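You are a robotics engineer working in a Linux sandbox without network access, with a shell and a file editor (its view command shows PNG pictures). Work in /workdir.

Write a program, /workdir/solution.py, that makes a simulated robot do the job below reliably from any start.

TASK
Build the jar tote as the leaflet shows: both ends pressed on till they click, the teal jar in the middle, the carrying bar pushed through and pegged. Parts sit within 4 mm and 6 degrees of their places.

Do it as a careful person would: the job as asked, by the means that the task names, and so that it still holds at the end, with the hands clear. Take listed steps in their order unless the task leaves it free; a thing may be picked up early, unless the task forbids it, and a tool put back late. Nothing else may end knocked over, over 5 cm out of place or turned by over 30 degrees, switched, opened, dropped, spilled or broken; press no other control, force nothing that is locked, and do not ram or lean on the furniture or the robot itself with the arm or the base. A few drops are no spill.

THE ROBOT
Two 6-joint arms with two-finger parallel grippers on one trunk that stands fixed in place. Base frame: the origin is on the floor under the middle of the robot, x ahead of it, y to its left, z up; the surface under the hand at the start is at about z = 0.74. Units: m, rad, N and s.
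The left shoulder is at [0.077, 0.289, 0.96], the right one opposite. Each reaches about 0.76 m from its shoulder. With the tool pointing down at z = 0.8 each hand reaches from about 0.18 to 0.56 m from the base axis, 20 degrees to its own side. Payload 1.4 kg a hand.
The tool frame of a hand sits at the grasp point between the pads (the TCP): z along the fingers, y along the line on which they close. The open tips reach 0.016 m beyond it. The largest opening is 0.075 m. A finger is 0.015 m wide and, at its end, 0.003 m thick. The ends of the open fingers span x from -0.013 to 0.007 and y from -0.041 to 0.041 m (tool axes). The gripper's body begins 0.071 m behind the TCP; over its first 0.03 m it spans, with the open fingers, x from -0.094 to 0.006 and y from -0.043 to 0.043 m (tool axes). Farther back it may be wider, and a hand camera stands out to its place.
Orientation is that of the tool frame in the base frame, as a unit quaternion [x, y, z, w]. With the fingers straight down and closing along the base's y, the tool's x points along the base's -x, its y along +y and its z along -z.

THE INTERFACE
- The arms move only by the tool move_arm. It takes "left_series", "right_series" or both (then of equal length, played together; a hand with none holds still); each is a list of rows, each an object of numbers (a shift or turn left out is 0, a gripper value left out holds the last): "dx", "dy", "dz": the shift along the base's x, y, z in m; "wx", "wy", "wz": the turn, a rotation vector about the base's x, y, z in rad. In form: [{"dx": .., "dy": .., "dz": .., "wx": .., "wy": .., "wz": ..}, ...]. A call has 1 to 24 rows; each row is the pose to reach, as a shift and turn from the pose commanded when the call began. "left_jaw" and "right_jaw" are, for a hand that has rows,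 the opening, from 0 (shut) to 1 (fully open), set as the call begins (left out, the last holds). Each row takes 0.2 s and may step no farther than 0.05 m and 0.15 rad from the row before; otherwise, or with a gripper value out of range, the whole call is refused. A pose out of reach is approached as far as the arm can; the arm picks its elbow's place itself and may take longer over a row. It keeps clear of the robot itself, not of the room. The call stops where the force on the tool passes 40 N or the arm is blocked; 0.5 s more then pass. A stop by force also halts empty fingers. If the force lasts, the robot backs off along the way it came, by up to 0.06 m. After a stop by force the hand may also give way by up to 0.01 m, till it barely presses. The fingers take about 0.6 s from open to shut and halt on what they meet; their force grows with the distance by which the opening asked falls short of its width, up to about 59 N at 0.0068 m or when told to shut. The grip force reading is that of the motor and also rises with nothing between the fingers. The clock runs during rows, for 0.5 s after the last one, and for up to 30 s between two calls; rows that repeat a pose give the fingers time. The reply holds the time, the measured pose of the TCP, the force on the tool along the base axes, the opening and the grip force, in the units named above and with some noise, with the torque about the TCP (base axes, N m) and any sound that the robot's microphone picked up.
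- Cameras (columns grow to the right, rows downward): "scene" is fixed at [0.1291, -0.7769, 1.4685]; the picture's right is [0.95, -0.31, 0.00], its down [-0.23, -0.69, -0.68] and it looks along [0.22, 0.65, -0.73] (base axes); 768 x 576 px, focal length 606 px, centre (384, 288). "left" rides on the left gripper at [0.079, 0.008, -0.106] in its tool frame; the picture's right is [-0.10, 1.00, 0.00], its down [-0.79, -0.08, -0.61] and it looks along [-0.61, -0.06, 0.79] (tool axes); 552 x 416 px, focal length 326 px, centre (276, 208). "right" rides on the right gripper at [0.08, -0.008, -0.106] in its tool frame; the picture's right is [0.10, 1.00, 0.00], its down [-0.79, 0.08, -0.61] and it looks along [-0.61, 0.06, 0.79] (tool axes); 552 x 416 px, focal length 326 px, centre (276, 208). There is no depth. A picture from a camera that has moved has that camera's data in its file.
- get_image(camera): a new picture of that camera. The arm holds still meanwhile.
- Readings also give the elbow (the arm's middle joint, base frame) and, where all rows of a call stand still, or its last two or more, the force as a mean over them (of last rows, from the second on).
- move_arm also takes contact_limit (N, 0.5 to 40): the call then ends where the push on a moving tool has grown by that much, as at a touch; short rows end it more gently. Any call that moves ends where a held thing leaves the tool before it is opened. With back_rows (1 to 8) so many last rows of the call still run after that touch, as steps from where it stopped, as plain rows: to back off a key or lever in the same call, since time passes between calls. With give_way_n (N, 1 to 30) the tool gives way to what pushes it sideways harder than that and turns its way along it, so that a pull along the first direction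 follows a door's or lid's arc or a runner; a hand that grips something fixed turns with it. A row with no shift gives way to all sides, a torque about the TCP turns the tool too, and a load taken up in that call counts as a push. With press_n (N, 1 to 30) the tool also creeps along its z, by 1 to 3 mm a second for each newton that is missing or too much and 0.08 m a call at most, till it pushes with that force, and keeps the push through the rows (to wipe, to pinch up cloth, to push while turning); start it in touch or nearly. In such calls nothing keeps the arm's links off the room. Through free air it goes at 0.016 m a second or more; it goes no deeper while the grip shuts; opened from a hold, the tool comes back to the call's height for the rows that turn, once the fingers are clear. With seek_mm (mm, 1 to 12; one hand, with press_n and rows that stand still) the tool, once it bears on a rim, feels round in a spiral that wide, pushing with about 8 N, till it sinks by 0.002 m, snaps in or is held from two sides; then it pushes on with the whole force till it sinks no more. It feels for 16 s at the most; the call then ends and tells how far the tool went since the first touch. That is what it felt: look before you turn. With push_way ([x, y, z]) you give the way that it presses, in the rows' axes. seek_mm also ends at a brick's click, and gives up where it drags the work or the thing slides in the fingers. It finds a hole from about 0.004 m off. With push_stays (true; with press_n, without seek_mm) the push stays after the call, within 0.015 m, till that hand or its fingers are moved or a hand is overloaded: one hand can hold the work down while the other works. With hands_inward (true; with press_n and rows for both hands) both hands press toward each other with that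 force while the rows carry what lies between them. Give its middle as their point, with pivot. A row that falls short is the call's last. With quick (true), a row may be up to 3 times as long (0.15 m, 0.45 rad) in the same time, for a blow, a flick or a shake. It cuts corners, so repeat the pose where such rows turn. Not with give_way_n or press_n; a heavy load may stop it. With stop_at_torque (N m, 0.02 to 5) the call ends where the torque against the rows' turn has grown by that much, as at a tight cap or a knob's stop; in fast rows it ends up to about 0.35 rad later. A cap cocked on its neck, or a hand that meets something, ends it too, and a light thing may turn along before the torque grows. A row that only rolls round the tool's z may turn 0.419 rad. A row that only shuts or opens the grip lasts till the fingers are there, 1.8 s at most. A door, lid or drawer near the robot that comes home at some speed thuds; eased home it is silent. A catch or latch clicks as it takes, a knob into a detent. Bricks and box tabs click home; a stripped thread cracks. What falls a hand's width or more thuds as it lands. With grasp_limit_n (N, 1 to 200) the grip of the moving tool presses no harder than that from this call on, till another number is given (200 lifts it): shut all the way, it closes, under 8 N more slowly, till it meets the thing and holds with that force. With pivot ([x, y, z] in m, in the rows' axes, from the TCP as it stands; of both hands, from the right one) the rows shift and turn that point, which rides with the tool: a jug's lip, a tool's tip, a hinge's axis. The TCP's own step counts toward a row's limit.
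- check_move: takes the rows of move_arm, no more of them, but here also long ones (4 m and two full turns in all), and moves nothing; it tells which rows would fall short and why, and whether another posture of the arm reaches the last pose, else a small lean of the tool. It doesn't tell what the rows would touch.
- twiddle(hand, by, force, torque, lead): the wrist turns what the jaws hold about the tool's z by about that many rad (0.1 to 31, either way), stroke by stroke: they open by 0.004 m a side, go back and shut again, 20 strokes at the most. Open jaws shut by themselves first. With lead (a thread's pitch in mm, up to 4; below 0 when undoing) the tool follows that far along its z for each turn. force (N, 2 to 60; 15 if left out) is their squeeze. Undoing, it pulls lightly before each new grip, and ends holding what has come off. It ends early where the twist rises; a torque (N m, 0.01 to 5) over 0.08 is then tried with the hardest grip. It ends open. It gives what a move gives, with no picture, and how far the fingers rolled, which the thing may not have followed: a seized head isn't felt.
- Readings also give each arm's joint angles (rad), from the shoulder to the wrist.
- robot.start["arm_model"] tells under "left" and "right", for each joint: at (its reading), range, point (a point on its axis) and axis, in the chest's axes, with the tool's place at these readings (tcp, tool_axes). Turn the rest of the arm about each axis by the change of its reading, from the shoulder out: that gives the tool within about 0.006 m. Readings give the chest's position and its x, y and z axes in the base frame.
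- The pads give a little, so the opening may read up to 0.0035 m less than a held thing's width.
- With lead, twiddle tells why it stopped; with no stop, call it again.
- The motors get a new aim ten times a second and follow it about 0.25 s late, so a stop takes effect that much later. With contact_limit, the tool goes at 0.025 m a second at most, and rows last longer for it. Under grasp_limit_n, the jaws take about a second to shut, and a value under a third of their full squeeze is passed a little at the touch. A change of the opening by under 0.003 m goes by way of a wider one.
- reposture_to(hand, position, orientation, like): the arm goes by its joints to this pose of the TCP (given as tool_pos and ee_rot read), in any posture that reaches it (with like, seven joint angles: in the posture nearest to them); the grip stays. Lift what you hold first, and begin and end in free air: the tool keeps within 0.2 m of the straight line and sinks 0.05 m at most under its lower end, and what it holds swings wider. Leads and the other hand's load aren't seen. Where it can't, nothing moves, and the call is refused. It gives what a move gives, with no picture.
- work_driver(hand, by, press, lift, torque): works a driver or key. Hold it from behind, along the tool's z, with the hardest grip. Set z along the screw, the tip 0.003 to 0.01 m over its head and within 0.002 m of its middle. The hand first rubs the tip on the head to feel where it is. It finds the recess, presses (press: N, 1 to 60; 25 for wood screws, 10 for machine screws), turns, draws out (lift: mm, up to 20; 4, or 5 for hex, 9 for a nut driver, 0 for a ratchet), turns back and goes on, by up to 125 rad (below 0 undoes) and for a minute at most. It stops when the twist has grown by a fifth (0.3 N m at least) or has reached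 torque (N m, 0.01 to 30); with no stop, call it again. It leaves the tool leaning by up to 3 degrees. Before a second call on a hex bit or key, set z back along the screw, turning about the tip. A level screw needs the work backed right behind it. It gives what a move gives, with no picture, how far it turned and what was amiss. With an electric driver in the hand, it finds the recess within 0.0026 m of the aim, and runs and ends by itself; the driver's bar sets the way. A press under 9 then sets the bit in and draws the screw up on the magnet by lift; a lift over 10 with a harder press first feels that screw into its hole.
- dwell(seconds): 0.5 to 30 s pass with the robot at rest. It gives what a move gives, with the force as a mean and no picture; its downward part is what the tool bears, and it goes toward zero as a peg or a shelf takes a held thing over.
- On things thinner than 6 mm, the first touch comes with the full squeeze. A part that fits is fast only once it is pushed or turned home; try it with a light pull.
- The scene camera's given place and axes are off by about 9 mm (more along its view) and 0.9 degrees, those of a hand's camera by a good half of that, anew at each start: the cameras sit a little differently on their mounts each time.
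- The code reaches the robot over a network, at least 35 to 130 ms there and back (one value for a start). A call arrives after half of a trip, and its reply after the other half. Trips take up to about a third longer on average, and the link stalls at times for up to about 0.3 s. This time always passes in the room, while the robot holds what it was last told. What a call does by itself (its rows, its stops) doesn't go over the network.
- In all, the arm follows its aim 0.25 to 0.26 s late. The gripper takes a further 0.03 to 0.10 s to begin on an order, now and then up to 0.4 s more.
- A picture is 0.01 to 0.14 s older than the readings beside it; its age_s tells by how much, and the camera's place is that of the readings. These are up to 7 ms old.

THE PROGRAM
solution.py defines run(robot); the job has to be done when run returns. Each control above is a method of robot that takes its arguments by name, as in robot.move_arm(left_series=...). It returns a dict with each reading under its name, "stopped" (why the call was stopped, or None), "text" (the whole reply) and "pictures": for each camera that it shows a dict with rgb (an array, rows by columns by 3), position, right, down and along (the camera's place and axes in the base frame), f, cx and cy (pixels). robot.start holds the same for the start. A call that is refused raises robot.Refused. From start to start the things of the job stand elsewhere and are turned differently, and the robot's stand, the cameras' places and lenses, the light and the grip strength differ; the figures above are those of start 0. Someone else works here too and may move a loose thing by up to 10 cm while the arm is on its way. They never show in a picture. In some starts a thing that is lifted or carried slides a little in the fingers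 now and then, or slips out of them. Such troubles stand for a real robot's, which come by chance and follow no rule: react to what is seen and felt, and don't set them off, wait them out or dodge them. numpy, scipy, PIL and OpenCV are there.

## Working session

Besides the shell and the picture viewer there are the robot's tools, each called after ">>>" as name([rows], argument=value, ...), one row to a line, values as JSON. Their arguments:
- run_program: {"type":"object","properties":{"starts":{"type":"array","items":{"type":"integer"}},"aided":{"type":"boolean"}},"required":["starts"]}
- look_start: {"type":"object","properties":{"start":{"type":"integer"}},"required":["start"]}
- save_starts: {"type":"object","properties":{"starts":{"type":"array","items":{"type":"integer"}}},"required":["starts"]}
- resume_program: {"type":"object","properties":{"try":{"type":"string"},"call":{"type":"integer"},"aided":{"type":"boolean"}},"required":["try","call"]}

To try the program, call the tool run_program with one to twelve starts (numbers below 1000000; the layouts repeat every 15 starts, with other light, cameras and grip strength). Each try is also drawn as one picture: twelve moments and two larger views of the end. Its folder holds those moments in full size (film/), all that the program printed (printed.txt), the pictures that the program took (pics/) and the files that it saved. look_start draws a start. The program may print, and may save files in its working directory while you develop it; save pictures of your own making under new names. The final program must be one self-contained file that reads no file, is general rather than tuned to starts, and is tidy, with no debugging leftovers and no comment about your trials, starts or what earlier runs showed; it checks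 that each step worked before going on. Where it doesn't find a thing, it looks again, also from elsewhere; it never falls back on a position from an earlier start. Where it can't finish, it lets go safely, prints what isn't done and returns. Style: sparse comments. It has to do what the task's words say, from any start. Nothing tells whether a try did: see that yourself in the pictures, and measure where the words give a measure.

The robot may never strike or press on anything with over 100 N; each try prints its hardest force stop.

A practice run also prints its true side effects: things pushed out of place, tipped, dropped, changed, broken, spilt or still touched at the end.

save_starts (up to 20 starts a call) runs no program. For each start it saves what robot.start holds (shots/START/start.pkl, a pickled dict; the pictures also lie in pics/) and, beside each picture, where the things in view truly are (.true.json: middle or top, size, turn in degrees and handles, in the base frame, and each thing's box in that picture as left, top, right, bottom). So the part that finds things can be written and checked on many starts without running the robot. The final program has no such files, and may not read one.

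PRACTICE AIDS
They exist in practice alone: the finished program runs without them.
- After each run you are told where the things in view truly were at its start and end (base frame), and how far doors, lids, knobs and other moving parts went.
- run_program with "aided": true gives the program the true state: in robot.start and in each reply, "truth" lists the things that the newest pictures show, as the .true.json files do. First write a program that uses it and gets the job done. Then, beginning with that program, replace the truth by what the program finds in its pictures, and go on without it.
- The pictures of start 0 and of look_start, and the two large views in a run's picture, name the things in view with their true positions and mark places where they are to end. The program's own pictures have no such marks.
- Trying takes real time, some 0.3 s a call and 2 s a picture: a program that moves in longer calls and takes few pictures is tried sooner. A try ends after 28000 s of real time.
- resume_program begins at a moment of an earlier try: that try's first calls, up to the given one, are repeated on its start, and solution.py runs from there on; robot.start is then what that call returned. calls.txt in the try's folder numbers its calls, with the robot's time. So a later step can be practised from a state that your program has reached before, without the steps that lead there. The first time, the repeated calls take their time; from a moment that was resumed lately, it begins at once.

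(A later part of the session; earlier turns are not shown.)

>>> run_program(starts=[257,258,259,260,261,262,263,264,265,266,267,269], aided=true)

```text
start 257: the program ran to its end; ended at 925 s after 462 calls; force stops 0; side effects: none; picture: runs/043_start257/film.png
truly, at the start (base frame, m): tote floor middle [0.411, -0.065, 0.751], turned -98.0 degrees; turned peg middle [0.264, -0.322, 0.766], turned 137.0 degrees; turned peg middle [0.299, -0.486, 0.766], turned 41.0 degrees; side slat middle [0.526, -0.049, 0.754], turned -81.0 degrees; side slat middle [0.597, -0.046, 0.754], turned -86.0 degrees; side slat middle [0.279, 0.177, 0.754], turned -92.0 degrees; side slat middle [0.421, 0.22, 0.754], turned -83.0 degrees; painted jar middle [0.506, -0.341, 0.77], turned 32.0 degrees; painted jar middle [0.321, -0.298, 0.77], turned 6.0 degrees; painted jar middle [0.421, -0.304, 0.77], turned -2.0 degrees; carrying bar middle [0.464, -0.24, 0.748], turned 0.0 degrees; tote end middle [0.53, 0.246, 0.833], turned -72.0 degrees; tote end middle [0.552, 0.179, 0.833], turned -72.0 degrees; peg block middle [0.345, -0.405, 0.754], turned -90.0 degrees; small pink t-shirt middle [0.422, -0.606, 0.766]; slotted stand middle [0.541, 0.213, 0.758], turned -72.0 degrees
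truly, at the end (base frame, m): tote floor middle [0.411, -0.066, 0.751], turned -98.0 degrees; turned peg middle [0.43, 0.063, 0.91], turned 115.0 degrees; turned peg middle [0.394, -0.198, 0.91], turned 100.0 degrees; side slat middle [0.454, -0.071, 0.808], turned -98.0 degrees; side slat middle [0.368, -0.06, 0.808], turned -98.0 degrees; side slat middle [0.454, -0.071, 0.78], turned -98.0 degrees; side slat middle [0.368, -0.061, 0.78], turned -98.0 degrees; painted jar middle [0.401, -0.134, 0.782], turned 64.0 degrees; painted jar middle [0.412, -0.065, 0.782], turned -15.0 degrees; painted jar middle [0.42, 0.002, 0.782], turned 99.0 degrees; carrying bar middle [0.411, -0.068, 0.897], turned -98.0 degrees; tote end middle [0.427, 0.048, 0.838], turned -98.0 degrees; tote end middle [0.396, -0.18, 0.838], turned -97.0 degrees; peg block middle [0.345, -0.405, 0.754], turned -90.0 degrees; small pink t-shirt middle [0.422, -0.606, 0.766]; slotted stand middle [0.541, 0.213, 0.758], turned -72.0 degrees
462 UNDONE [] troubles 0 MB 160

start 258: the program ran to its end; ended at 987 s after 473 calls; force stops 0; side effects: none; picture: runs/043_start258/film.png
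truly, at the start (base frame, m): tote floor middle [0.454, -0.069, 0.751], turned -87.0 degrees; turned peg middle [0.329, -0.458, 0.766], turned 49.0 degrees; turned peg middle [0.348, -0.393, 0.772], turned 9.0 degrees; side slat middle [0.555, -0.078, 0.754], turned -86.0 degrees; side slat middle [0.599, -0.042, 0.754], turned -87.0 degrees; side slat middle [0.326, 0.135, 0.754], turned 102.0 degrees; side slat middle [0.532, 0.343, 0.754], turned -14.0 degrees; painted jar middle [0.561, -0.305, 0.77], turned 49.0 degrees; painted jar middle [0.331, -0.308, 0.77], turned -32.0 degrees; painted jar middle [0.445, -0.321, 0.77], turned 31.0 degrees; carrying bar middle [0.418, -0.243, 0.748], turned 1.0 degrees; tote end middle [0.555, 0.226, 0.833], turned -107.0 degrees; tote end middle [0.534, 0.16, 0.833], turned -107.0 degrees; peg block middle [0.322, -0.397, 0.754], turned -81.0 degrees; small pink t-shirt middle [0.422, -0.606, 0.766]; slotted stand middle [0.545, 0.193, 0.758], turned -107.0 degrees
truly, at the end (base frame, m): tote floor middle [0.454, -0.068, 0.751], turned -87.0 degrees; turned peg middle [0.448, 0.063, 0.91], turned -140.0 degrees; turned peg middle [0.462, -0.199, 0.91], turned 61.0 degrees; side slat middle [0.496, -0.067, 0.78], turned -87.0 degrees; side slat middle [0.497, -0.066, 0.808], turned -87.0 degrees; side slat middle [0.411, -0.07, 0.78], turned 93.0 degrees; side slat middle [0.411, -0.07, 0.808], turned -87.0 degrees; painted jar middle [0.458, -0.136, 0.782], turned -113.0 degrees; painted jar middle [0.454, -0.067, 0.782], turned 38.0 degrees; painted jar middle [0.451, -0.001, 0.782], turned -179.0 degrees; carrying bar middle [0.454, -0.068, 0.897], turned -87.0 degrees; tote end middle [0.448, 0.046, 0.838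], turned -87.0 degrees; tote end middle [0.46, -0.183, 0.838], turned -87.0 degrees; peg block middle [0.321, -0.397, 0.754], turned -80.0 degrees; small pink t-shirt middle [0.422, -0.606, 0.766]; slotted stand middle [0.543, 0.19, 0.758], turned -107.0 degrees
473 UNDONE [] troubles 0 MB 161

start 259: the program ran to its end; ended at 1024 s after 512 calls; force stops 0; side effects: none; picture: runs/043_start259/film.png
truly, at the start (base frame, m): tote floor middle [0.384, 0.016, 0.751], turned -128.0 degrees; turned peg middle [0.266, -0.309, 0.766], turned 137.0 degrees; turned peg middle [0.273, -0.195, 0.766], turned 57.0 degrees; side slat middle [0.551, 0.039, 0.754], turned -83.0 degrees; side slat middle [0.596, 0.052, 0.754], turned -90.0 degrees; side slat middle [0.301, 0.316, 0.754], turned -82.0 degrees; side slat middle [0.417, 0.303, 0.754], turned -93.0 degrees; painted jar middle [0.51, -0.255, 0.77], turned -29.0 degrees; painted jar middle [0.327, -0.214, 0.77], turned -10.0 degrees; painted jar middle [0.406, -0.233, 0.77], turned -2.0 degrees; carrying bar middle [0.45, -0.146, 0.748], turned -1.0 degrees; tote end middle [0.521, 0.389, 0.833], turned -92.0 degrees; tote end middle [0.519, 0.319, 0.833], turned -92.0 degrees; slotted stand middle [0.52, 0.354, 0.758], turned -92.0 degrees; peg block middle [0.345, -0.305, 0.754], turned -90.0 degrees
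truly, at the end (base frame, m): tote floor middle [0.384, 0.016, 0.751], turned -128.0 degrees; turned peg middle [0.301, -0.087, 0.91], turned -107.0 degrees; turned peg middle [0.465, 0.118, 0.91], turned -173.0 degrees; side slat middle [0.418, -0.01, 0.808], turned -128.0 degrees; side slat middle [0.35, 0.043, 0.808], turned 52.0 degrees; side slat middle [0.35, 0.042, 0.78], turned 52.0 degrees; side slat middle [0.418, -0.01, 0.78], turned -128.0 degrees; painted jar middle [0.425, 0.07, 0.782], turned 99.0 degrees; painted jar middle [0.385, 0.016, 0.782], turned -60.0 degrees; painted jar middle [0.342, -0.037, 0.782], turned 49.0 degrees; carrying bar middle [0.384, 0.016, 0.897], turned -129.0 degrees; tote end middle [0.455, 0.107, 0.838], turned -128.0 degrees; tote end middle [0.313, -0.074, 0.838], turned -128.0 degrees; small pink t-shirt middle [0.422, -0.506, 0.766]; peg block middle [0.345, -0.305, 0.754], turned -90.0 degrees; slotted stand middle [0.52, 0.354, 0.758], turned -92.0 degrees
353 TROUBLE the bar is not where it was
358 TROUBLE the bar is not where it was
457 TROUBLE the right arm was stopped: out of reach
458 TROUBLE the right arm was stopped: out of reach
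461 TROUBLE the right arm was stopped: out of reach
464 TROUBLE the right arm was stopped: out of reach
512 UNDONE [] troubles 6 MB 221

start 260: the program ran to its end; ended at 931 s after 451 calls; force stops 0; side effects: none; picture: runs/043_start260/film.png
truly, at the start (base frame, m): tote floor middle [0.443, 0.0, 0.751], turned 85.0 degrees; turned peg middle [0.26, -0.102, 0.766], turned -31.0 degrees; turned peg middle [0.326, -0.102, 0.766], turned -88.0 degrees; side slat middle [0.547, -0.019, 0.754], turned -91.0 degrees; side slat middle [0.593, 0.04, 0.754], turned -86.0 degrees; side slat middle [0.32, 0.291, 0.754], turned -90.0 degrees; side slat middle [0.354, 0.331, 0.754], turned 92.0 degrees; painted jar middle [0.517, -0.261, 0.77], turned 152.0 degrees; painted jar middle [0.317, -0.278, 0.77], turned 114.0 degrees; painted jar middle [0.43, -0.247, 0.77], turned -84.0 degrees; carrying bar middle [0.477, -0.174, 0.748], turned -2.0 degrees; tote end middle [0.503, 0.318, 0.833], turned -102.0 degrees; tote end middle [0.488, 0.25, 0.833], turned -102.0 degrees; slotted stand middle [0.496, 0.284, 0.758], turned -102.0 degrees; peg block middle [0.345, -0.355, 0.754], turned -90.0 degrees
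truly, at the end (base frame, m): tote floor middle [0.443, 0.0, 0.751], turned 85.0 degrees; turned peg middle [0.453, 0.129, 0.91], turned 2.0 degrees; turned peg middle [0.434, -0.133, 0.91], turned 55.0 degrees; side slat middle [0.486, -0.003, 0.808], turned -95.0 degrees; side slat middle [0.4, 0.004, 0.808], turned -95.0 degrees; side slat middle [0.401, 0.003, 0.78], turned 85.0 degrees; side slat middle [0.487, -0.003, 0.78], turned -95.0 degrees; painted jar middle [0.436, -0.069, 0.782], turned -26.0 degrees; painted jar middle [0.443, 0.001, 0.782], turned 124.0 degrees; painted jar middle [0.448, 0.067, 0.782], turned 9.0 degrees; carrying bar middle [0.443, -0.002, 0.897], turned -94.0 degrees; tote end middle [0.434, -0.115, 0.838], turned 85.0 degrees; tote end middle [0.453, 0.114, 0.838], turned -95.0 degrees; peg block middle [0.345, -0.355, 0.754], turned -90.0 degrees; small pink t-shirt middle [0.422, -0.556, 0.766]; slotted stand middle [0.496, 0.284, 0.758], turned -102.0 degrees
451 UNDONE [] troubles 0 MB 148

start 261: the program ran to its end; ended at 997 s after 487 calls; force stops 0; side effects: none; picture: runs/043_start261/film.png
truly, at the start (base frame, m): tote floor middle [0.411, -0.039, 0.751], turned -88.0 degrees; turned peg middle [0.303, -0.434, 0.772], turned -88.0 degrees; turned peg middle [0.276, -0.116, 0.766], turned -175.0 degrees; side slat middle [0.515, -0.064, 0.754], turned -88.0 degrees; side slat middle [0.585, -0.037, 0.754], turned -94.0 degrees; side slat middle [0.292, 0.061, 0.754], turned -82.0 degrees; side slat middle [0.431, 0.275, 0.754], turned 103.0 degrees; painted jar middle [0.524, -0.344, 0.77], turned 28.0 degrees; painted jar middle [0.297, -0.328, 0.77], turned 0.0 degrees; painted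 jar middle [0.388, -0.311, 0.77], turned 3.0 degrees; carrying bar middle [0.436, -0.241, 0.748], turned 1.0 degrees; tote end middle [0.579, 0.259, 0.833], turned -102.0 degrees; tote end middle [0.564, 0.19, 0.833], turned -102.0 degrees; slotted stand middle [0.572, 0.225, 0.758], turned -102.0 degrees; peg block middle [0.321, -0.41, 0.754], turned -103.0 degrees
truly, at the end (base frame, m): tote floor middle [0.41, -0.039, 0.751], turned -88.0 degrees; turned peg middle [0.414, -0.171, 0.91], turned -40.0 degrees; turned peg middle [0.406, 0.091, 0.91], turned -168.0 degrees; side slat middle [0.453, -0.037, 0.78], turned -88.0 degrees; side slat middle [0.453, -0.037, 0.808], turned -88.0 degrees; side slat middle [0.368, -0.04, 0.78], turned -88.0 degrees; side slat middle [0.367, -0.04, 0.808], turned -88.0 degrees; painted jar middle [0.407, 0.029, 0.782], turned 165.0 degrees; painted jar middle [0.41, -0.038, 0.782], turned 40.0 degrees; painted jar middle [0.412, -0.107, 0.782], turned 157.0 degrees; carrying bar middle [0.41, -0.04, 0.897], turned -88.0 degrees; tote end middle [0.407, 0.076, 0.838], turned -88.0 degrees; tote end middle [0.414, -0.154, 0.838], turned -88.0 degrees; peg block middle [0.321, -0.409, 0.754], turned -104.0 degrees; small pink t-shirt middle [0.422, -0.606, 0.766]; slotted stand middle [0.572, 0.225, 0.758], turned -102.0 degrees
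45 TROUBLE the left arm was stopped: stopped in row 11 (left hand): the held thing left the tool; the
487 UNDONE [] troubles 1 MB 162

start 262: the program ran to its end; ended at 891 s after 441 calls; force stops 0; side effects: none; picture: runs/043_start262/film.png
truly, at the start (base frame, m): tote floor middle [0.368, 0.015, 0.751], turned -88.0 degrees; turned peg middle [0.39, -0.306, 0.766], turned 72.0 degrees; turned peg middle [0.213, -0.256, 0.766], turned 147.0 degrees; side slat middle [0.591, -0.016, 0.754], turned -82.0 degrees; side slat middle [0.527, 0.064, 0.754], turned -83.0 degrees; side slat middle [0.246, 0.156, 0.754], turned -94.0 degrees; side slat middle [0.305, 0.392, 0.754], turned 98.0 degrees; painted jar middle [0.535, -0.219, 0.77], turned 97.0 degrees; painted jar middle [0.28, -0.214, 0.77], turned -10.0 degrees; painted jar middle [0.444, -0.239, 0.77], turned -130.0 degrees; carrying bar middle [0.398, -0.147, 0.748], turned 0.0 degrees; tote end middle [0.427, 0.333, 0.833], turned -79.0 degrees; tote end middle [0.441, 0.264, 0.833], turned -79.0 degrees; slotted stand middle [0.434, 0.299, 0.758], turned -79.0 degrees; peg block middle [0.295, -0.305, 0.754], turned -90.0 degrees; leaflet middle [0.729, 0.033, 0.873], turned -90.0 degrees
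truly, at the end (base frame, m): tote floor middle [0.368, 0.015, 0.751], turned -88.0 degrees; turned peg middle [0.372, -0.117, 0.91], turned 140.0 degrees; turned peg middle [0.363, 0.146, 0.91], turned 170.0 degrees; side slat middle [0.325, 0.014, 0.808], turned -88.0 degrees; side slat middle [0.412, 0.016, 0.808], turned -88.0 degrees; side slat middle [0.411, 0.017, 0.78], turned -88.0 degrees; side slat middle [0.325, 0.013, 0.78], turned -88.0 degrees; painted jar middle [0.365, 0.083, 0.782], turned -100.0 degrees; painted jar middle [0.367, 0.014, 0.782], turned 73.0 degrees; painted jar middle [0.369, -0.053, 0.782], turned -122.0 degrees; carrying bar middle [0.368, 0.015, 0.897], turned -88.0 degrees; tote end middle [0.364, 0.13, 0.838], turned 92.0 degrees; tote end middle [0.372, -0.1, 0.838], turned -88.0 degrees; small pink t-shirt middle [0.372, -0.506, 0.766]; slotted stand middle [0.434, 0.299, 0.758], turned -79.0 degrees; peg block middle [0.295, -0.305, 0.754], turned -90.0 degrees
441 UNDONE [] troubles 0 MB 151

start 263: the program ran to its end; ended at 1243 s after 554 calls; force stops 0; side effects: tt peg1 on the floor; tt jar1 on the floor; picture: runs/043_start263/film.png
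truly, at the start (base frame, m): tote floor middle [0.434, -0.069, 0.751], turned -87.0 degrees; turned peg middle [0.262, -0.386, 0.766], turned 23.0 degrees; turned peg middle [0.313, -0.175, 0.766], turned 57.0 degrees; side slat middle [0.542, -0.076, 0.754], turned 90.0 degrees; side slat middle [0.605, -0.067, 0.754], turned -87.0 degrees; side slat middle [0.276, 0.215, 0.754], turned -89.0 degrees; side slat middle [0.5, 0.33, 0.754], turned -177.0 degrees; painted jar middle [0.508, -0.329, 0.77], turned 102.0 degrees; painted jar middle [0.285, -0.311, 0.77], turned -35.0 degrees; painted jar middle [0.37, -0.313, 0.77], turned -27.0 degrees; carrying bar middle [0.45, -0.245, 0.748], turned 0.0 degrees; tote end middle [0.531, 0.201, 0.833], turned -106.0 degrees; tote end middle [0.512, 0.134, 0.833], turned -106.0 degrees; slotted stand middle [0.521, 0.168, 0.758], turned -106.0 degrees; peg block middle [0.345, -0.405, 0.754], turned -90.0 degrees
truly, at the end (base frame, m): tote floor middle [0.473, 0.191, 0.795], turned -66.0 degrees; side slat middle [0.389, 0.154, 0.828], turned 126.0 degrees; side slat middle [0.34, 0.097, 0.746], turned -116.0 degrees; side slat middle [0.353, 0.07, 0.757], turned -170.0 degrees; side slat middle [0.303, 0.398, 0.748], turned -23.0 degrees; painted jar middle [0.382, -0.011, 0.764], turned 115.0 degrees; painted jar middle [0.68, 0.011, 0.765], turned -179.0 degrees; carrying bar middle [0.434, -0.051, 0.789], turned -58.0 degrees; tote end middle [0.337, 0.306, 0.756], turned 116.0 degrees; tote end middle [0.441, 0.051, 0.795], turned -66.0 degrees; peg block middle [0.345, -0.405, 0.754], turned -90.0 degrees; slotted stand middle [0.492, 0.375, 0.758], turned 157.0 degrees; small pink t-shirt middle [0.422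, -0.606, 0.766]
212 TROUBLE the right arm was stopped: stopped in row 11 (right hand): the held thing left the tool; t
254 TROUBLE the right arm was stopped: stopped in row 12 (right hand): the held thing left the tool; t
267 TROUBLE the teal jar is not where it was
363 TROUBLE the right arm was stopped: stopped in row 9 (left hand): the held thing left the tool; the
365 TROUBLE the right arm was stopped: stopped in row 8 (right hand): the arm was blocked; the command
381 TROUBLE the floor is not where it was
382 TROUBLE the right arm was stopped: stopped in row 17 (right hand): the held thing left the tool; t
393 TROUBLE the left arm was stopped: out of reach
539 TROUBLE the right arm was stopped: stopped in row 20 (right hand): the arm was blocked; the comman
540 TROUBLE the right arm was stopped: stopped in row 19 (right hand): the arm was blocked; the comman
541 TROUBLE the right arm was stopped: stopped in row 20 (right hand): the arm was blocked; the comman
542 TROUBLE the right arm was stopped: stopped in row 18 (right hand): the arm was blocked; the comman
543 TROUBLE the right arm was stopped: stopped in row 20 (right hand): the arm was blocked; the comman
552 TROUBLE the right arm was stopped: stopped in row 3 (right hand): the held thing left the tool; th
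554 UNDONE ["bar's first end", 'peg', 'peg'] troubles 14 MB 210

start 264: the program ran to its end; ended at 938 s after 459 calls; force stops 0; side effects: none; picture: runs/043_start264/film.png
truly, at the start (base frame, m): tote floor middle [0.425, -0.077, 0.751], turned -125.0 degrees; turned peg middle [0.326, -0.49, 0.766], turned 66.0 degrees; turned peg middle [0.485, -0.491, 0.766], turned -12.0 degrees; side slat middle [0.514, 0.097, 0.754], turned 3.0 degrees; side slat middle [0.595, -0.083, 0.754], turned -80.0 degrees; side slat middle [0.404, 0.278, 0.754], turned 83.0 degrees; side slat middle [0.324, 0.222, 0.754], turned -94.0 degrees; painted jar middle [0.562, -0.339, 0.77], turned 12.0 degrees; painted jar middle [0.333, -0.335, 0.77], turned 10.0 degrees; painted jar middle [0.453, -0.31, 0.77], turned 18.0 degrees; carrying bar middle [0.454, -0.244, 0.748], turned -1.0 degrees; tote end middle [0.535, 0.275, 0.833], turned -69.0 degrees; tote end middle [0.56, 0.209, 0.833], turned -69.0 degrees; small pink t-shirt middle [0.422, -0.606, 0.766]; peg block middle [0.345, -0.405, 0.754], turned -90.0 degrees; slotted stand middle [0.547, 0.242, 0.758], turned -69.0 degrees
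truly, at the end (base frame, m): tote floor middle [0.425, -0.076, 0.751], turned -125.0 degrees; turned peg middle [0.349, -0.184, 0.91], turned 112.0 degrees; turned peg middle [0.501, 0.031, 0.91], turned 63.0 degrees; side slat middle [0.461, -0.1, 0.808], turned 55.0 degrees; side slat middle [0.461, -0.1, 0.78], turned -125.0 degrees; side slat middle [0.389, -0.051, 0.808], turned -125.0 degrees; side slat middle [0.39, -0.051, 0.78], turned -125.0 degrees; painted jar middle [0.386, -0.13, 0.782], turned 179.0 degrees; painted jar middle [0.424, -0.076, 0.782], turned -1.0 degrees; painted jar middle [0.463, -0.021, 0.782], turned 113.0 degrees; carrying bar middle [0.425, -0.076, 0.897], turned 55.0 degrees; tote end middle [0.359, -0.17, 0.838], turned -125.0 degrees; tote end middle [0.491, 0.018, 0.838], turned -125.0 degrees; peg block middle [0.345, -0.405, 0.754], turned -90.0 degrees; small pink t-shirt middle [0.422, -0.606, 0.766]; slotted stand middle [0.547, 0.243, 0.758], turned -69.0 degrees
448 TROUBLE the right arm is hemmed in
448 TROUBLE the right arm is hemmed in
459 UNDONE [] troubles 2 MB 222

start 265: the program ran to its end; ended at 1008 s after 508 calls; force stops 0; side effects: none; picture: runs/043_start265/film.png
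truly, at the start (base frame, m): tote floor middle [0.422, -0.079, 0.751], turned -91.0 degrees; turned peg middle [0.296, -0.146, 0.766], turned 76.0 degrees; turned peg middle [0.299, -0.476, 0.766], turned -126.0 degrees; side slat middle [0.552, -0.05, 0.754], turned 93.0 degrees; side slat middle [0.616, -0.087, 0.754], turned -95.0 degrees; side slat middle [0.287, 0.134, 0.754], turned -93.0 degrees; side slat middle [0.354, 0.225, 0.754], turned -87.0 degrees; painted jar middle [0.57, -0.322, 0.77], turned 25.0 degrees; painted jar middle [0.34, -0.313, 0.77], turned 63.0 degrees; painted jar middle [0.452, -0.367, 0.77], turned -31.0 degrees; carrying bar middle [0.505, -0.246, 0.748], turned 1.0 degrees; tote end middle [0.524, 0.238, 0.833], turned -62.0 degrees; tote end middle [0.557, 0.176, 0.833], turned -62.0 degrees; peg block middle [0.345, -0.405, 0.754], turned -90.0 degrees; slotted stand middle [0.54, 0.207, 0.758], turned -62.0 degrees
truly, at the end (base frame, m): tote floor middle [0.422, -0.08, 0.751], turned -91.0 degrees; turned peg middle [0.425, 0.052, 0.91], turned 87.0 degrees; turned peg middle [0.422, -0.211, 0.91], turned -56.0 degrees; side slat middle [0.465, -0.08, 0.808], turned -91.0 degrees; side slat middle [0.465, -0.08, 0.78], turned -91.0 degrees; painted jar middle [0.424, -0.013, 0.782], turned -180.0 degrees; painted jar middle [0.422, -0.08, 0.782], turned 85.0 degrees; painted jar middle [0.422, -0.148, 0.782], turned 170.0 degrees; carrying bar middle [0.423, -0.08, 0.897], turned -91.0 degrees; tote end middle [0.421, -0.195, 0.838], turned -90.0 degrees; tote end middle [0.423, 0.035, 0.838], turned -90.0 degrees; peg block middle [0.345, -0.405, 0.754], turned -90.0 degrees; small pink t-shirt middle [0.422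, -0.606, 0.766]; slotted stand middle [0.54, 0.208, 0.758], turned -62.0 degrees
185 TROUBLE the right arm was stopped: stopped in row 9 (right hand): the held thing left the tool; th
508 UNDONE [] troubles 1 MB 156

start 266: the program ran to its end; ended at 874 s after 437 calls; force stops 0; side effects: none; picture: runs/043_start266/film.png
truly, at the start (base frame, m): tote floor middle [0.401, 0.033, 0.751], turned -97.0 degrees; turned peg middle [0.248, -0.145, 0.766], turned 28.0 degrees; turned peg middle [0.233, -0.411, 0.766], turned 166.0 degrees; side slat middle [0.414, -0.141, 0.754], turned 0.0 degrees; side slat middle [0.562, 0.055, 0.754], turned -79.0 degrees; side slat middle [0.382, 0.306, 0.754], turned 111.0 degrees; side slat middle [0.253, 0.121, 0.754], turned -85.0 degrees; painted jar middle [0.44, -0.263, 0.77], turned -113.0 degrees; painted jar middle [0.249, -0.286, 0.77], turned 173.0 degrees; painted jar middle [0.347, -0.263, 0.77], turned -135.0 degrees; carrying bar middle [0.4, -0.195, 0.748], turned 0.0 degrees; tote end middle [0.518, 0.308, 0.833], turned -84.0 degrees; tote end middle [0.525, 0.238, 0.833], turned -84.0 degrees; peg block middle [0.295, -0.355, 0.754], turned -90.0 degrees; slotted stand middle [0.521, 0.273, 0.758], turned -84.0 degrees; leaflet middle [0.713, -0.032, 0.873], turned -91.0 degrees
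truly, at the end (base frame, m): tote floor middle [0.4, 0.033, 0.751], turned -97.0 degrees; turned peg middle [0.417, 0.162, 0.91], turned -89.0 degrees; turned peg middle [0.384, -0.098, 0.91], turned -20.0 degrees; side slat middle [0.357, 0.038, 0.808], turned 83.0 degrees; side slat middle [0.443, 0.028, 0.808], turned -97.0 degrees; side slat middle [0.358, 0.038, 0.78], turned 83.0 degrees; side slat middle [0.443, 0.028, 0.78], turned -97.0 degrees; painted jar middle [0.407, 0.101, 0.782], turned 22.0 degrees; painted jar middle [0.4, 0.033, 0.782], turned 82.0 degrees; painted jar middle [0.392, -0.033, 0.782], turned 48.0 degrees; carrying bar middle [0.401, 0.032, 0.897], turned -97.0 degrees; tote end middle [0.415, 0.147, 0.838], turned -97.0 degrees; tote end middle [0.386, -0.081, 0.838], turned -97.0 degrees; peg block middle [0.295, -0.355, 0.754], turned -90.0 degrees; small pink t-shirt middle [0.372, -0.556, 0.766]; slotted stand middle [0.521, 0.273, 0.758], turned -84.0 degrees
437 UNDONE [] troubles 0 MB 158

start 267: the program ran to its end; ended at 876 s after 431 calls; force stops 0; side effects: none; picture: runs/043_start267/film.png
truly, at the start (base frame, m): tote floor middle [0.319, 0.024, 0.751], turned -113.0 degrees; turned peg middle [0.283, -0.411, 0.766], turned 26.0 degrees; turned peg middle [0.278, -0.313, 0.766], turned -93.0 degrees; side slat middle [0.476, 0.023, 0.754], turned -79.0 degrees; side slat middle [0.586, 0.013, 0.754], turned -89.0 degrees; side slat middle [0.27, 0.322, 0.754], turned 87.0 degrees; side slat middle [0.456, 0.37, 0.754], turned -180.0 degrees; painted jar middle [0.283, -0.261, 0.77], turned -168.0 degrees; painted jar middle [0.374, -0.267, 0.77], turned -22.0 degrees; carrying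 bar middle [0.376, -0.147, 0.748], turned -2.0 degrees; tote end middle [0.411, 0.289, 0.833], turned -88.0 degrees; tote end middle [0.414, 0.219, 0.833], turned -88.0 degrees; slotted stand middle [0.413, 0.254, 0.758], turned -88.0 degrees; peg block middle [0.295, -0.355, 0.754], turned -90.0 degrees; small pink t-shirt middle [0.372, -0.556, 0.766]
truly, at the end (base frame, m): tote floor middle [0.319, 0.025, 0.751], turned -113.0 degrees; turned peg middle [0.268, -0.097, 0.91], turned 179.0 degrees; turned peg middle [0.37, 0.144, 0.91], turned -106.0 degrees; side slat middle [0.358, 0.008, 0.808], turned -113.0 degrees; side slat middle [0.28, 0.041, 0.808], turned -113.0 degrees; side slat middle [0.359, 0.008, 0.78], turned 67.0 degrees; painted jar middle [0.345, 0.088, 0.782], turned 104.0 degrees; painted jar middle [0.32, 0.026, 0.782], turned -18.0 degrees; carrying bar middle [0.319, 0.024, 0.897], turned 67.0 degrees; tote end middle [0.363, 0.131, 0.838], turned -113.0 degrees; tote end middle [0.274, -0.081, 0.838], turned -113.0 degrees; slotted stand middle [0.413, 0.254, 0.758], turned -88.0 degrees; peg block middle [0.295, -0.355, 0.754], turned -90.0 degrees; small pink t-shirt middle [0.372, -0.556, 0.766]
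309 TROUBLE the bar is not where it was
312 TROUBLE the bar is not where it was
431 UNDONE [] troubles 2 MB 154

start 269: the program ran to its end; ended at 1001 s after 493 calls; force stops 0; side effects: none; picture: runs/043_start269/film.png
truly, at the start (base frame, m): tote floor middle [0.422, -0.08, 0.751], turned -90.0 degrees; turned peg middle [0.35, -0.337, 0.766], turned 25.0 degrees; turned peg middle [0.399, -0.284, 0.766], turned 71.0 degrees; side slat middle [0.304, -0.05, 0.754], turned 91.0 degrees; side slat middle [0.522, -0.068, 0.754], turned -82.0 degrees; side slat middle [0.302, 0.252, 0.754], turned -94.0 degrees; side slat middle [0.443, 0.25, 0.754], turned 100.0 degrees; painted jar middle [0.544, -0.342, 0.77], turned 20.0 degrees; painted jar middle [0.296, -0.294, 0.77], turned -91.0 degrees; painted jar middle [0.462, -0.36, 0.77], turned -34.0 degrees; carrying bar middle [0.45, -0.245, 0.748], turned 0.0 degrees; tote end middle [0.567, 0.265, 0.833], turned -86.0 degrees; tote end middle [0.572, 0.195, 0.833], turned -86.0 degrees; peg block middle [0.345, -0.405, 0.754], turned -90.0 degrees; slotted stand middle [0.57, 0.23, 0.758], turned -86.0 degrees; leaflet middle [0.714, -0.1, 0.873], turned -89.0 degrees
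truly, at the end (base frame, m): tote floor middle [0.422, -0.074, 0.751], turned -91.0 degrees; turned peg middle [0.424, 0.057, 0.91], turned 3.0 degrees; turned peg middle [0.421, -0.206, 0.91], turned -172.0 degrees; side slat middle [0.465, -0.074, 0.78], turned 89.0 degrees; side slat middle [0.465, -0.074, 0.808], turned 89.0 degrees; side slat middle [0.379, -0.073, 0.78], turned 89.0 degrees; side slat middle [0.379, -0.073, 0.808], turned 89.0 degrees; painted jar middle [0.421, -0.007, 0.782], turned 140.0 degrees; painted jar middle [0.422, -0.073, 0.782], turned -84.0 degrees; painted jar middle [0.422, -0.14, 0.782], turned 34.0 degrees; carrying bar middle [0.422, -0.075, 0.897], turned -91.0 degrees; tote end middle [0.423, 0.041, 0.838], turned -91.0 degrees; tote end middle [0.42, -0.189, 0.838], turned -90.0 degrees; peg block middle [0.345, -0.405, 0.754], turned -90.0 degrees; small pink t-shirt middle [0.422, -0.606, 0.766]; slotted stand middle [0.569, 0.23, 0.758], turned -86.0 degrees
290 TROUBLE the right arm was stopped: stopped in row 10 (right hand): the held thing left the tool; t
493 UNDONE [] troubles 1 MB 160
```

```bash
cd /workdir; ls; ls dev | head -80; wc -l src/*.py; ls runs | tail -30
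```

```text
dev
final_037.py
pics
runs
shots
solution.py
src
src_029
src_031
src_033
src_034
src_036
src_037
start0
G.json
__pycache__
a_small.py
ba.py
ba2.py
base0.py
build.py
cache
cal.py
cal0.pkl
cal13.pkl
col.pkl
col.py
col2.py
core.py
crop.py
d1.py
d2.py
d3.py
d4.py
d5.py
d6.py
drv.py
dv.py
e1.py
e2.py
e3.py
ed1.py
ed10.py
ed11.py
ed12.py
ed13.py
ed14.py
ed15.py
ed16.py
ed17.py
ed18.py
ed19.py
ed2.py
ed20.py
ed3.py
ed4.py
ed5.py
ed6.py
ed7.py
ed8.py
ed9.py
env.sh
explib.py
feas.py
feas2.py
feas3.py
fing.py
fing2.py
fit0.pkl
fit0.py
fit1.pkl
footer.py
fr.py
fr2.py
fr3.py
harness.py
key.sh
kin0.py
looks.py
m1.png
m2.png
mont.py
o0.txt
o13.txt
oA.txt
oB.txt
peg.txt
plot.py
raw.py
rec.py
refit.py
replay.py
resume.txt
setg.py
   116 src/a_math.py
    84 src/b_chain.py
   245 src/c_shapes.py
   319 src/d_view.py
   328 src/e_arm.py
   470 src/f_world.py
   242 src/g_find.py
   322 src/h_grasp.py
   340 src/i_skill.py
   201 src/j_job.py
  2667 total
036_start246
037_start247
037_start248
037_start249
037_start250
037_start251
037_start252
037_start253
037_start254
037_start255
037_start256
038_start250
038_start252
038_start254
039_start250
040_start250
041_start0
042_start0
043_start257
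043_start258
043_start259
043_start260
043_start261
043_start262
043_start263
043_start264
043_start265
043_start266
043_start267
043_start269
```

```bash
cd /workdir; cat src/e_arm.py
```

```text
# ---------------------------------------------------------------- what is believed, and how surely

def doubt(shift, turn):
    """Six standard deviations from millimetres and degrees."""
    return np.r_[np.broadcast_to(shift, 3) * MM, np.broadcast_to(turn, 3) * DEG]


def pose_of(member):
    """None stands for the table, whose frame is the base frame."""
    return np.eye(4) if member is None else member.pose()


class Belief:
    """One Kalman filter over the errors of both arms, their cameras and all things."""

    def __init__(self):
        self.P = np.zeros((0, 0))
        self.members = []

    def join(self, member, sigma):
        member.slot = np.arange(len(sigma)) + len(self.P)
        self.P = np.pad(self.P, (0, len(sigma)))
        self.members.append(member)
        self.loosen(member.slot, sigma)

    def leave(self, member):
        self.members.remove(member)
        self.P = np.delete(np.delete(self.P, member.slot, 0), member.slot, 1)
        for each in self.members:
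            each.slot = each.slot - len(member.slot) * (each.slot > member.slot[0])

    def loosen(self, slot, sigma, keep=1.0):
        self.P[slot] *= keep
        self.P[:, slot] *= keep
        root = np.diag(sigma) if np.ndim(sigma) == 1 else sigma
        self.P[np.ix_(slot, slot)] += root @ root.T

    def sway(self, member):
        """How the errors twist a member about the base origin."""
        H = np.zeros((6, len(self.P)))
        while member is not None:
            H[:, member.slot] += member.sway()
            member = member.parent
        return H

    def between(self, member, other):
        """How the errors twist a member as the other one has it."""
        return adjoint(inv(pose_of(other))) @ (self.sway(member) - self.sway(other))

    def spread(self, member, other):
        H = self.between(member, other)
        return H @ self.P @ H.T

    def learn(self, member, other, seen, information, pull=0):
        """Takes in that the member lies at the pose seen from the other, or off it as pull says."""
        total = np.zeros(len(self.P))
        for _ in range(3):
            H = self.between(member, other)
            miss = unscrew(seen @ inv(member.pose()) @ pose_of(other))
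            gain = self.P @ H.T @ np.linalg.inv(np.eye(6) + information @ H @ self.P @ H.T)
            step = gain @ (information @ (miss + H @ total) + pull) - total
            total += step
            for each in self.members:
                each.correct(step[each.slot])
            if abs(step).max() < 0.004:
                break
        self.P -= gain @ information @ H @ self.P
        self.P = (self.P + self.P.T) / 2

    def attach(self, thing, parent):
        twist, T = self.sway(thing) - self.sway(parent), thing.pose()
        thing.parent, thing.place = parent, inv(pose_of(parent)) @ T
        self.restate(thing.slot, np.linalg.solve(thing.sway(), twist))

    def restate(self, slot, rows):
        change = np.eye(len(self.P))
        change[slot] = rows
        self.P = change @ self.P @ change.T


class Thing:
    """A body whose place is given in its parent: the table (None), a hand or another thing."""

    def __init__(self, kind, shape, place, parent=None):
        self.kind, self.shape, self.place, self.parent = kind, shape, place, parent
        self.hits = self.misses = self.clearest = self.holes = 0
        self.site, self.askew = None, False

    def pose(self):
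        return self.place if self.parent is None else self.parent.pose() @ self.place

    def middle(self):
        return carry(self.pose(), self.shape.middle)

    def sway(self):
        frame = pose(carry(self.place, self.shape.middle))
        return adjoint(frame if self.parent is None else self.parent.pose() @ frame)

    def correct(self, step):
        if step.any():
            self.place = shifted(turned(self.place, step[3:], carry(self.place, self.shape.middle)), step[:3])


class Camera:
    def __init__(self, name, picture, arm=None):
        self.name, self.parent, self.lens = name, arm, Lens(picture)
        self.given = self.place = camera_pose(picture) if arm is None else inv(arm.chain.first) @ camera_pose(picture)
        self.table = table_tone(picture)

    def pose(self):
        return self.place if self.parent is None else self.parent.pose() @ self.place

    def sway(self):
        return adjoint(self.pose())

    def correct(self, step):
        self.place = self.place @ screw(step)


# ---------------------------------------------------------------- the arms

ROW = ("dx", "dy", "dz", "wx", "wy", "wz")
WIDEST = 0.075
PAD = np.array([-1, 0, 8]) * MM
STIFFNESS = np.array([80, 80, 80, 10, 10, 10])
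TRAIL = np.array([5, 3, 4.5, 5.5, 5.5, 5.5]) * 0.001
TRAIL_BY_WEIGHT = np.array([0, 1.2, 1, 3.5, 10, 0]) * 0.001
PLAY = 0.003
FINEST = 0.0008
ARM_BALLS = 16
STRAY = 0.002
# About how far each joint moves the hand, in metres a radian.
LEVERS = np.array([0.4, 0.4, 0.35, 0.22, 0.2, 0.15])


class Arm:
    """Moves in true joint angles, which differ from the readings by errors that the belief learns."""

    def __init__(self, robot, hand, belief):
        self.robot, self.hand, self.belief = robot, hand, belief
        self.chain = Chain(robot.start, hand)
        self.parent = self.held = None
        self.reply, self.heard = robot.start, ""
        self.opening = robot.start[hand + "_grip_width"]
        self.read = self.aim = self.chain.solve(self.chain.first)
        self.side, self.shunned, self.adrift = np.zeros(6), [], 0
        self.rest = np.array([0 if hand == "left" else -0.8, -0.35, 0.45, -0.5, 0, 0])
        # Rows: joint offsets, sag under weight, play in the gears, the unexplained rest, base and tool offsets.
        self.errors = np.zeros((6, 6))
        self.errors[0] = np.array([0, 0.4, -0.3, 0, 0, 0]) * DEG
        self.errors[1] = np.array([0, 0.06, 0.03, 0.3, 0.5, 0]) * DEG
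        self.errors[2] = np.array([-2.5, 0, 0, -0.5, -1, -1]) * 0.001
        self.errors[4, 4], self.now = -DEG, None
        self.errors[4, [0, 2]] = gap(self.pose(), self.chain.first)[[0, 2]] + MM
        belief.join(self, np.r_[np.array([0.4, 0.5, 0.5, 2.2, 1.3, 2.2, 0, 0.08, 0.12, 0.3, 0.5, 0.3]) * DEG,
                                np.array([1, 0.5, 0.5, 1.5, 1.5, 2]) * 0.001, np.full(6, STRAY),
                                doubt((2, 2.5, 1.5), (0.2, 0.4, 0.3)), doubt((0.7, 0.3, 1.5), 0.2)])
        # The readings are zeroed so that the tool starts near its read place, whatever the joints' offsets.
        drift = (adjoint(pose(-self.chain.first[:3, 3])) @ belief.sway(self))[[0, 2]]
        drift[:, self.slot[24:27]] *= -1
        belief.restate(self.slot[[24, 26]], -drift)
        self.camera = Camera(hand, robot.start["pictures"][hand], self)
        belief.join(self.camera, doubt((4, 5, 6), 0.4))
        # For each joint, how far the command lies off the reading: on average, and more while it moves.
        self.trail = np.c_[np.zeros(6), TRAIL]
        self.trail_doubt = np.tile(np.diag([0.005, 0.002]) ** 2, (6, 1, 1))
        self.correct(np.zeros(36))

    def correct(self, step):
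        self.errors = self.errors + step.reshape(6, 6)
        self.now = None

    def factors(self, read, side):
        return np.stack(np.broadcast_arrays(1, self.chain.weight(read), side, 1), -2)

    def state(self):
        if self.now is None:
            factors = self.factors(self.read, self.side)
            q = self.read + (factors * self.errors[:4]).sum(0)
            self.now = q, self.tool(q), factors
        return self.now

    def joints(self):
        return self.state()[0]

    def pose(self):
        return self.state()[1]

    def base(self):
        foot = pose(self.chain.points[0])
        return foot @ screw(self.errors[4]) @ inv(foot)

    def tool(self, q):
        return self.base() @ self.chain.tool(q) @ screw(self.errors[5])

    def solve(self, T):
        return self.chain.solve(inv(self.base()) @ T @ screw(-self.errors[5]))

    def bend(self, q):
        fore = self.chain.points[3] - self.chain.points[2]
        return q[..., 2] + np.arctan2(fore[0], fore[2])

    def room(self, q):
        """How far, in rad, the joints stay from their limits and the elbow from straight."""
        read = q - self.errors[0]
        room = np.minimum(np.minimum(read - self.chain.low, self.chain.high - read).min(-1), (self.bend(q) - 0.2) / 2)
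        return np.nan_to_num(np.minimum(room, 1.4 - abs(q[..., 4])), nan=-1)

    def sway(self):
        q, T, factors = self.state()
        twists = adjoint(self.base()) @ self.chain.twists(q)
        return np.hstack([twists * row for row in factors] + [adjoint(pose(self.chain.points[0])), adjoint(T)])

    def balls(self, q, opening):
        """Balls that fill the arm and then the hand, at each of the joint angles q."""
        frames, p = self.base() @ self.chain.links(q), self.chain.points
        hand = hand_balls(round(opening / MM))
        parts = [(frames[:, 1], np.linspace(p[1], p[2], 6), 0.052),
                 (frames[:, 2], np.linspace(p[2] + 0.055 * EZ, p[3], 6), 0.038),
                 (frames[:, 3], p[4] + np.array([(0.05, 0, 0.01), (0.07, 0, 0.01), (0, 0, 0), (0, 0, 0.045)]), 0.037),
                 (frames[:, 5] @ self.chain.home @ screw(self.errors[5]), hand[:, :3], hand[:, 3])]
        found = []
        for T, centres, radius in parts:
            centres = centres @ T[:, :3, :3].transpose(0, 2, 1) + T[:, None, :3, 3]
            found.append(np.dstack([centres, np.broadcast_to(radius, centres.shape[:2])]))
        return np.concatenate(found, 1)

    def note(self, T):
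        read = self.chain.solve(T)
        if np.isnan(read).any():
            return
        change = read - self.read
        keep = np.exp(-norm(change) / 0.5)
        self.belief.loosen(self.slot[18:24], np.full(6, STRAY * np.sqrt(1 - keep ** 2)), keep)
        self.errors[3] *= keep
        self.side = np.clip(self.side + change / PLAY, -1, 1)
        self.read, self.now = read, None

    def send(self, rows, jaw=None, **options):
        options[self.hand + "_series"] = [dict(zip(ROW, map(float, row))) for row in rows]
        if jaw is not None:
            options[self.hand + "_jaw"] = float(np.clip(jaw / WIDEST, 0, 1))
        try:
            self.reply = self.robot.move_arm(**options)
        except self.robot.Refused as refusal:
            raise Trouble(f"the {self.hand} arm refused a move: {refusal}") from None
        self.opening = self.reply[self.hand + "_grip_width"]
        self.heard += str(self.reply.get("heard") or "")
        self.note(pose(self.reply[self.hand + "_tool_pos"],
                       Rotation.from_quat(self.reply[self.hand + "_ee_rot"]).as_matrix()))

    def grip(self, opening, **options):
        self.send(np.zeros((5, 6)), opening, **options)

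    def leading(self, goals, ways):
        """The command that brings the joints to these readings when they come the given ways."""
        return goals + self.trail[:, 0] + (self.trail[:, 1] + TRAIL_BY_WEIGHT * abs(self.chain.weight(goals))) * ways

    def halt(self, path):
        """The robot has cut a move short. Where it met a fixed thing, that posture is shunned from now on."""
        self.aim, self.adrift = self.read, 0 if self.reply["stopped"] else 3
        self.trail_doubt[:, 0, 0] += 0.01 ** 2
        if "robot's body" in self.reply["text"] or "was blocked" in self.reply["text"]:
            ahead = path[norm(path - self.joints()).argmin():][:3][-1]
            self.shunned.append(self.joints() + 0.1 * unit(ahead - self.joints()))
        raise Trouble(f"the {self.hand} arm was stopped: {self.reply['stopped'] or 'out of reach'}")

    def drive(self, path, push=None, free=True, jaw=None):
        """Follows true joint angles, one set a row, leading each joint by what its friction takes.

        push holds for each row a force and torque, about the base origin, that the tool is to exert.
        """
        if np.isnan(path).any() or self.bend(path[-1]) < 0.15:
            raise Trouble(f"out of the {self.hand} arm's reach")
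        steps = np.diff(path, axis=0, prepend=self.joints()[None])
        ways = np.array(list(itertools.accumulate(steps / FINEST, lambda a, b: np.clip(a + b, -1, 1),
                                                  initial=np.zeros(6)))[1:])
        sides = np.where(abs(ways) > 0.9, ways, self.side)
        goals = path - (self.factors(path - self.errors[0], sides) * self.errors[:4]).sum(-2)
        aims = self.leading(goals, ways)
        if push is not None:
            aims += np.einsum("nij,ni->nj", self.chain.twists(path), push) / STIFFNESS
        aims = np.r_[self.aim[None], aims]
        tools = self.chain.tool(aims)
        rows = [max(norm(step[:3]) / 0.042, norm(step[3:]) / 0.13) for step in map(gap, tools, tools[1:])]
        rows[0] = max(rows[0], abs(aims[1] - aims[0]).sum() / 0.07)
        aims = np.concatenate([np.linspace(a, b, int(count) + 2)[1:] for a, b, count in zip(aims, aims[1:], rows)])
        for first in range(0, len(aims), 20):
            chunk, origin = aims[first:first + 20], self.chain.tool(self.aim)
            self.send([gap(origin, T) for T in self.chain.tool(chunk)], jaw)
            self.aim = chunk[-1]
            if self.reply["stopped"] or "out of reach" in self.reply["text"]:
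                self.halt(path)
        self.side, self.now = np.where(abs(ways[-1]) > 0.9, sides[-1], self.side), None
        self.trail_doubt[:, 0, 0] += 0.001 ** 2 + (0.002 * min(norm(steps).sum(), 1)) ** 2
        if free and self.adrift:
            # After a row out of reach, the pose that the robot counts from is known only roughly.
            self.aim = self.aim + (self.read - goals[-1]) / (4 - self.adrift)
            self.adrift -= 1
        elif free:
            terms = np.c_[np.ones(6), ways[-1]] * (abs(ways[-1]) > 0.9)[:, None]
            miss = np.clip(goals[-1] - self.read, -0.04, 0.04)
            lever = np.einsum("jab,jb->ja", self.trail_doubt, terms)
            gain = lever / ((lever * terms).sum(1, keepdims=True) + 0.004 ** 2)
            self.trail = np.clip(self.trail + gain * miss[:, None], -0.04, 0.04)
            self.trail_doubt -= gain[:, :, None] * lever[:, None]

    def line(self, start, goal, pace=0.03, last=0.002):
        """Joint angles along a straight joint move, eased at both ends; pace is in metres a row."""
        step = gap(self.tool(start), self.tool(goal))
        length = max(norm(step[:3]), 0.3 * norm(step[3:]), 0.35 * abs(goal - start).max(), 1e-6)
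        marks, stride = [length], last
        while marks[-1] > stride:
            marks.append(marks[-1] - stride)
            stride = min(1.7 * stride, pace, max(marks[-1] / 2, min(0.012, pace)))
        return start + np.outer(marks[::-1], goal - start) / length

    def follow(self, way, jaw=None):
        legs = [self.line(a, b, last=0.008) for a, b in zip(way[:-2], way[1:-1])] + [self.line(*way[-2:])]
        self.drive(np.concatenate(legs), jaw=jaw)

    def straight(self, start, goal, pace=0.01, last=0.001):
        """Joint angles along a straight move of the tool."""
        first, second = self.solve(start), self.solve(goal)
        if np.isnan([first, second]).any():
            raise Trouble(f"out of the {self.hand} arm's reach")
        shares = (self.line(first, second, pace, last) - first) @ (second - first) / max(norm(second - first) ** 2, 1e-18)
        return self.solve(np.array([stepped(start, share * gap(start, goal)) for share in shares]))
```

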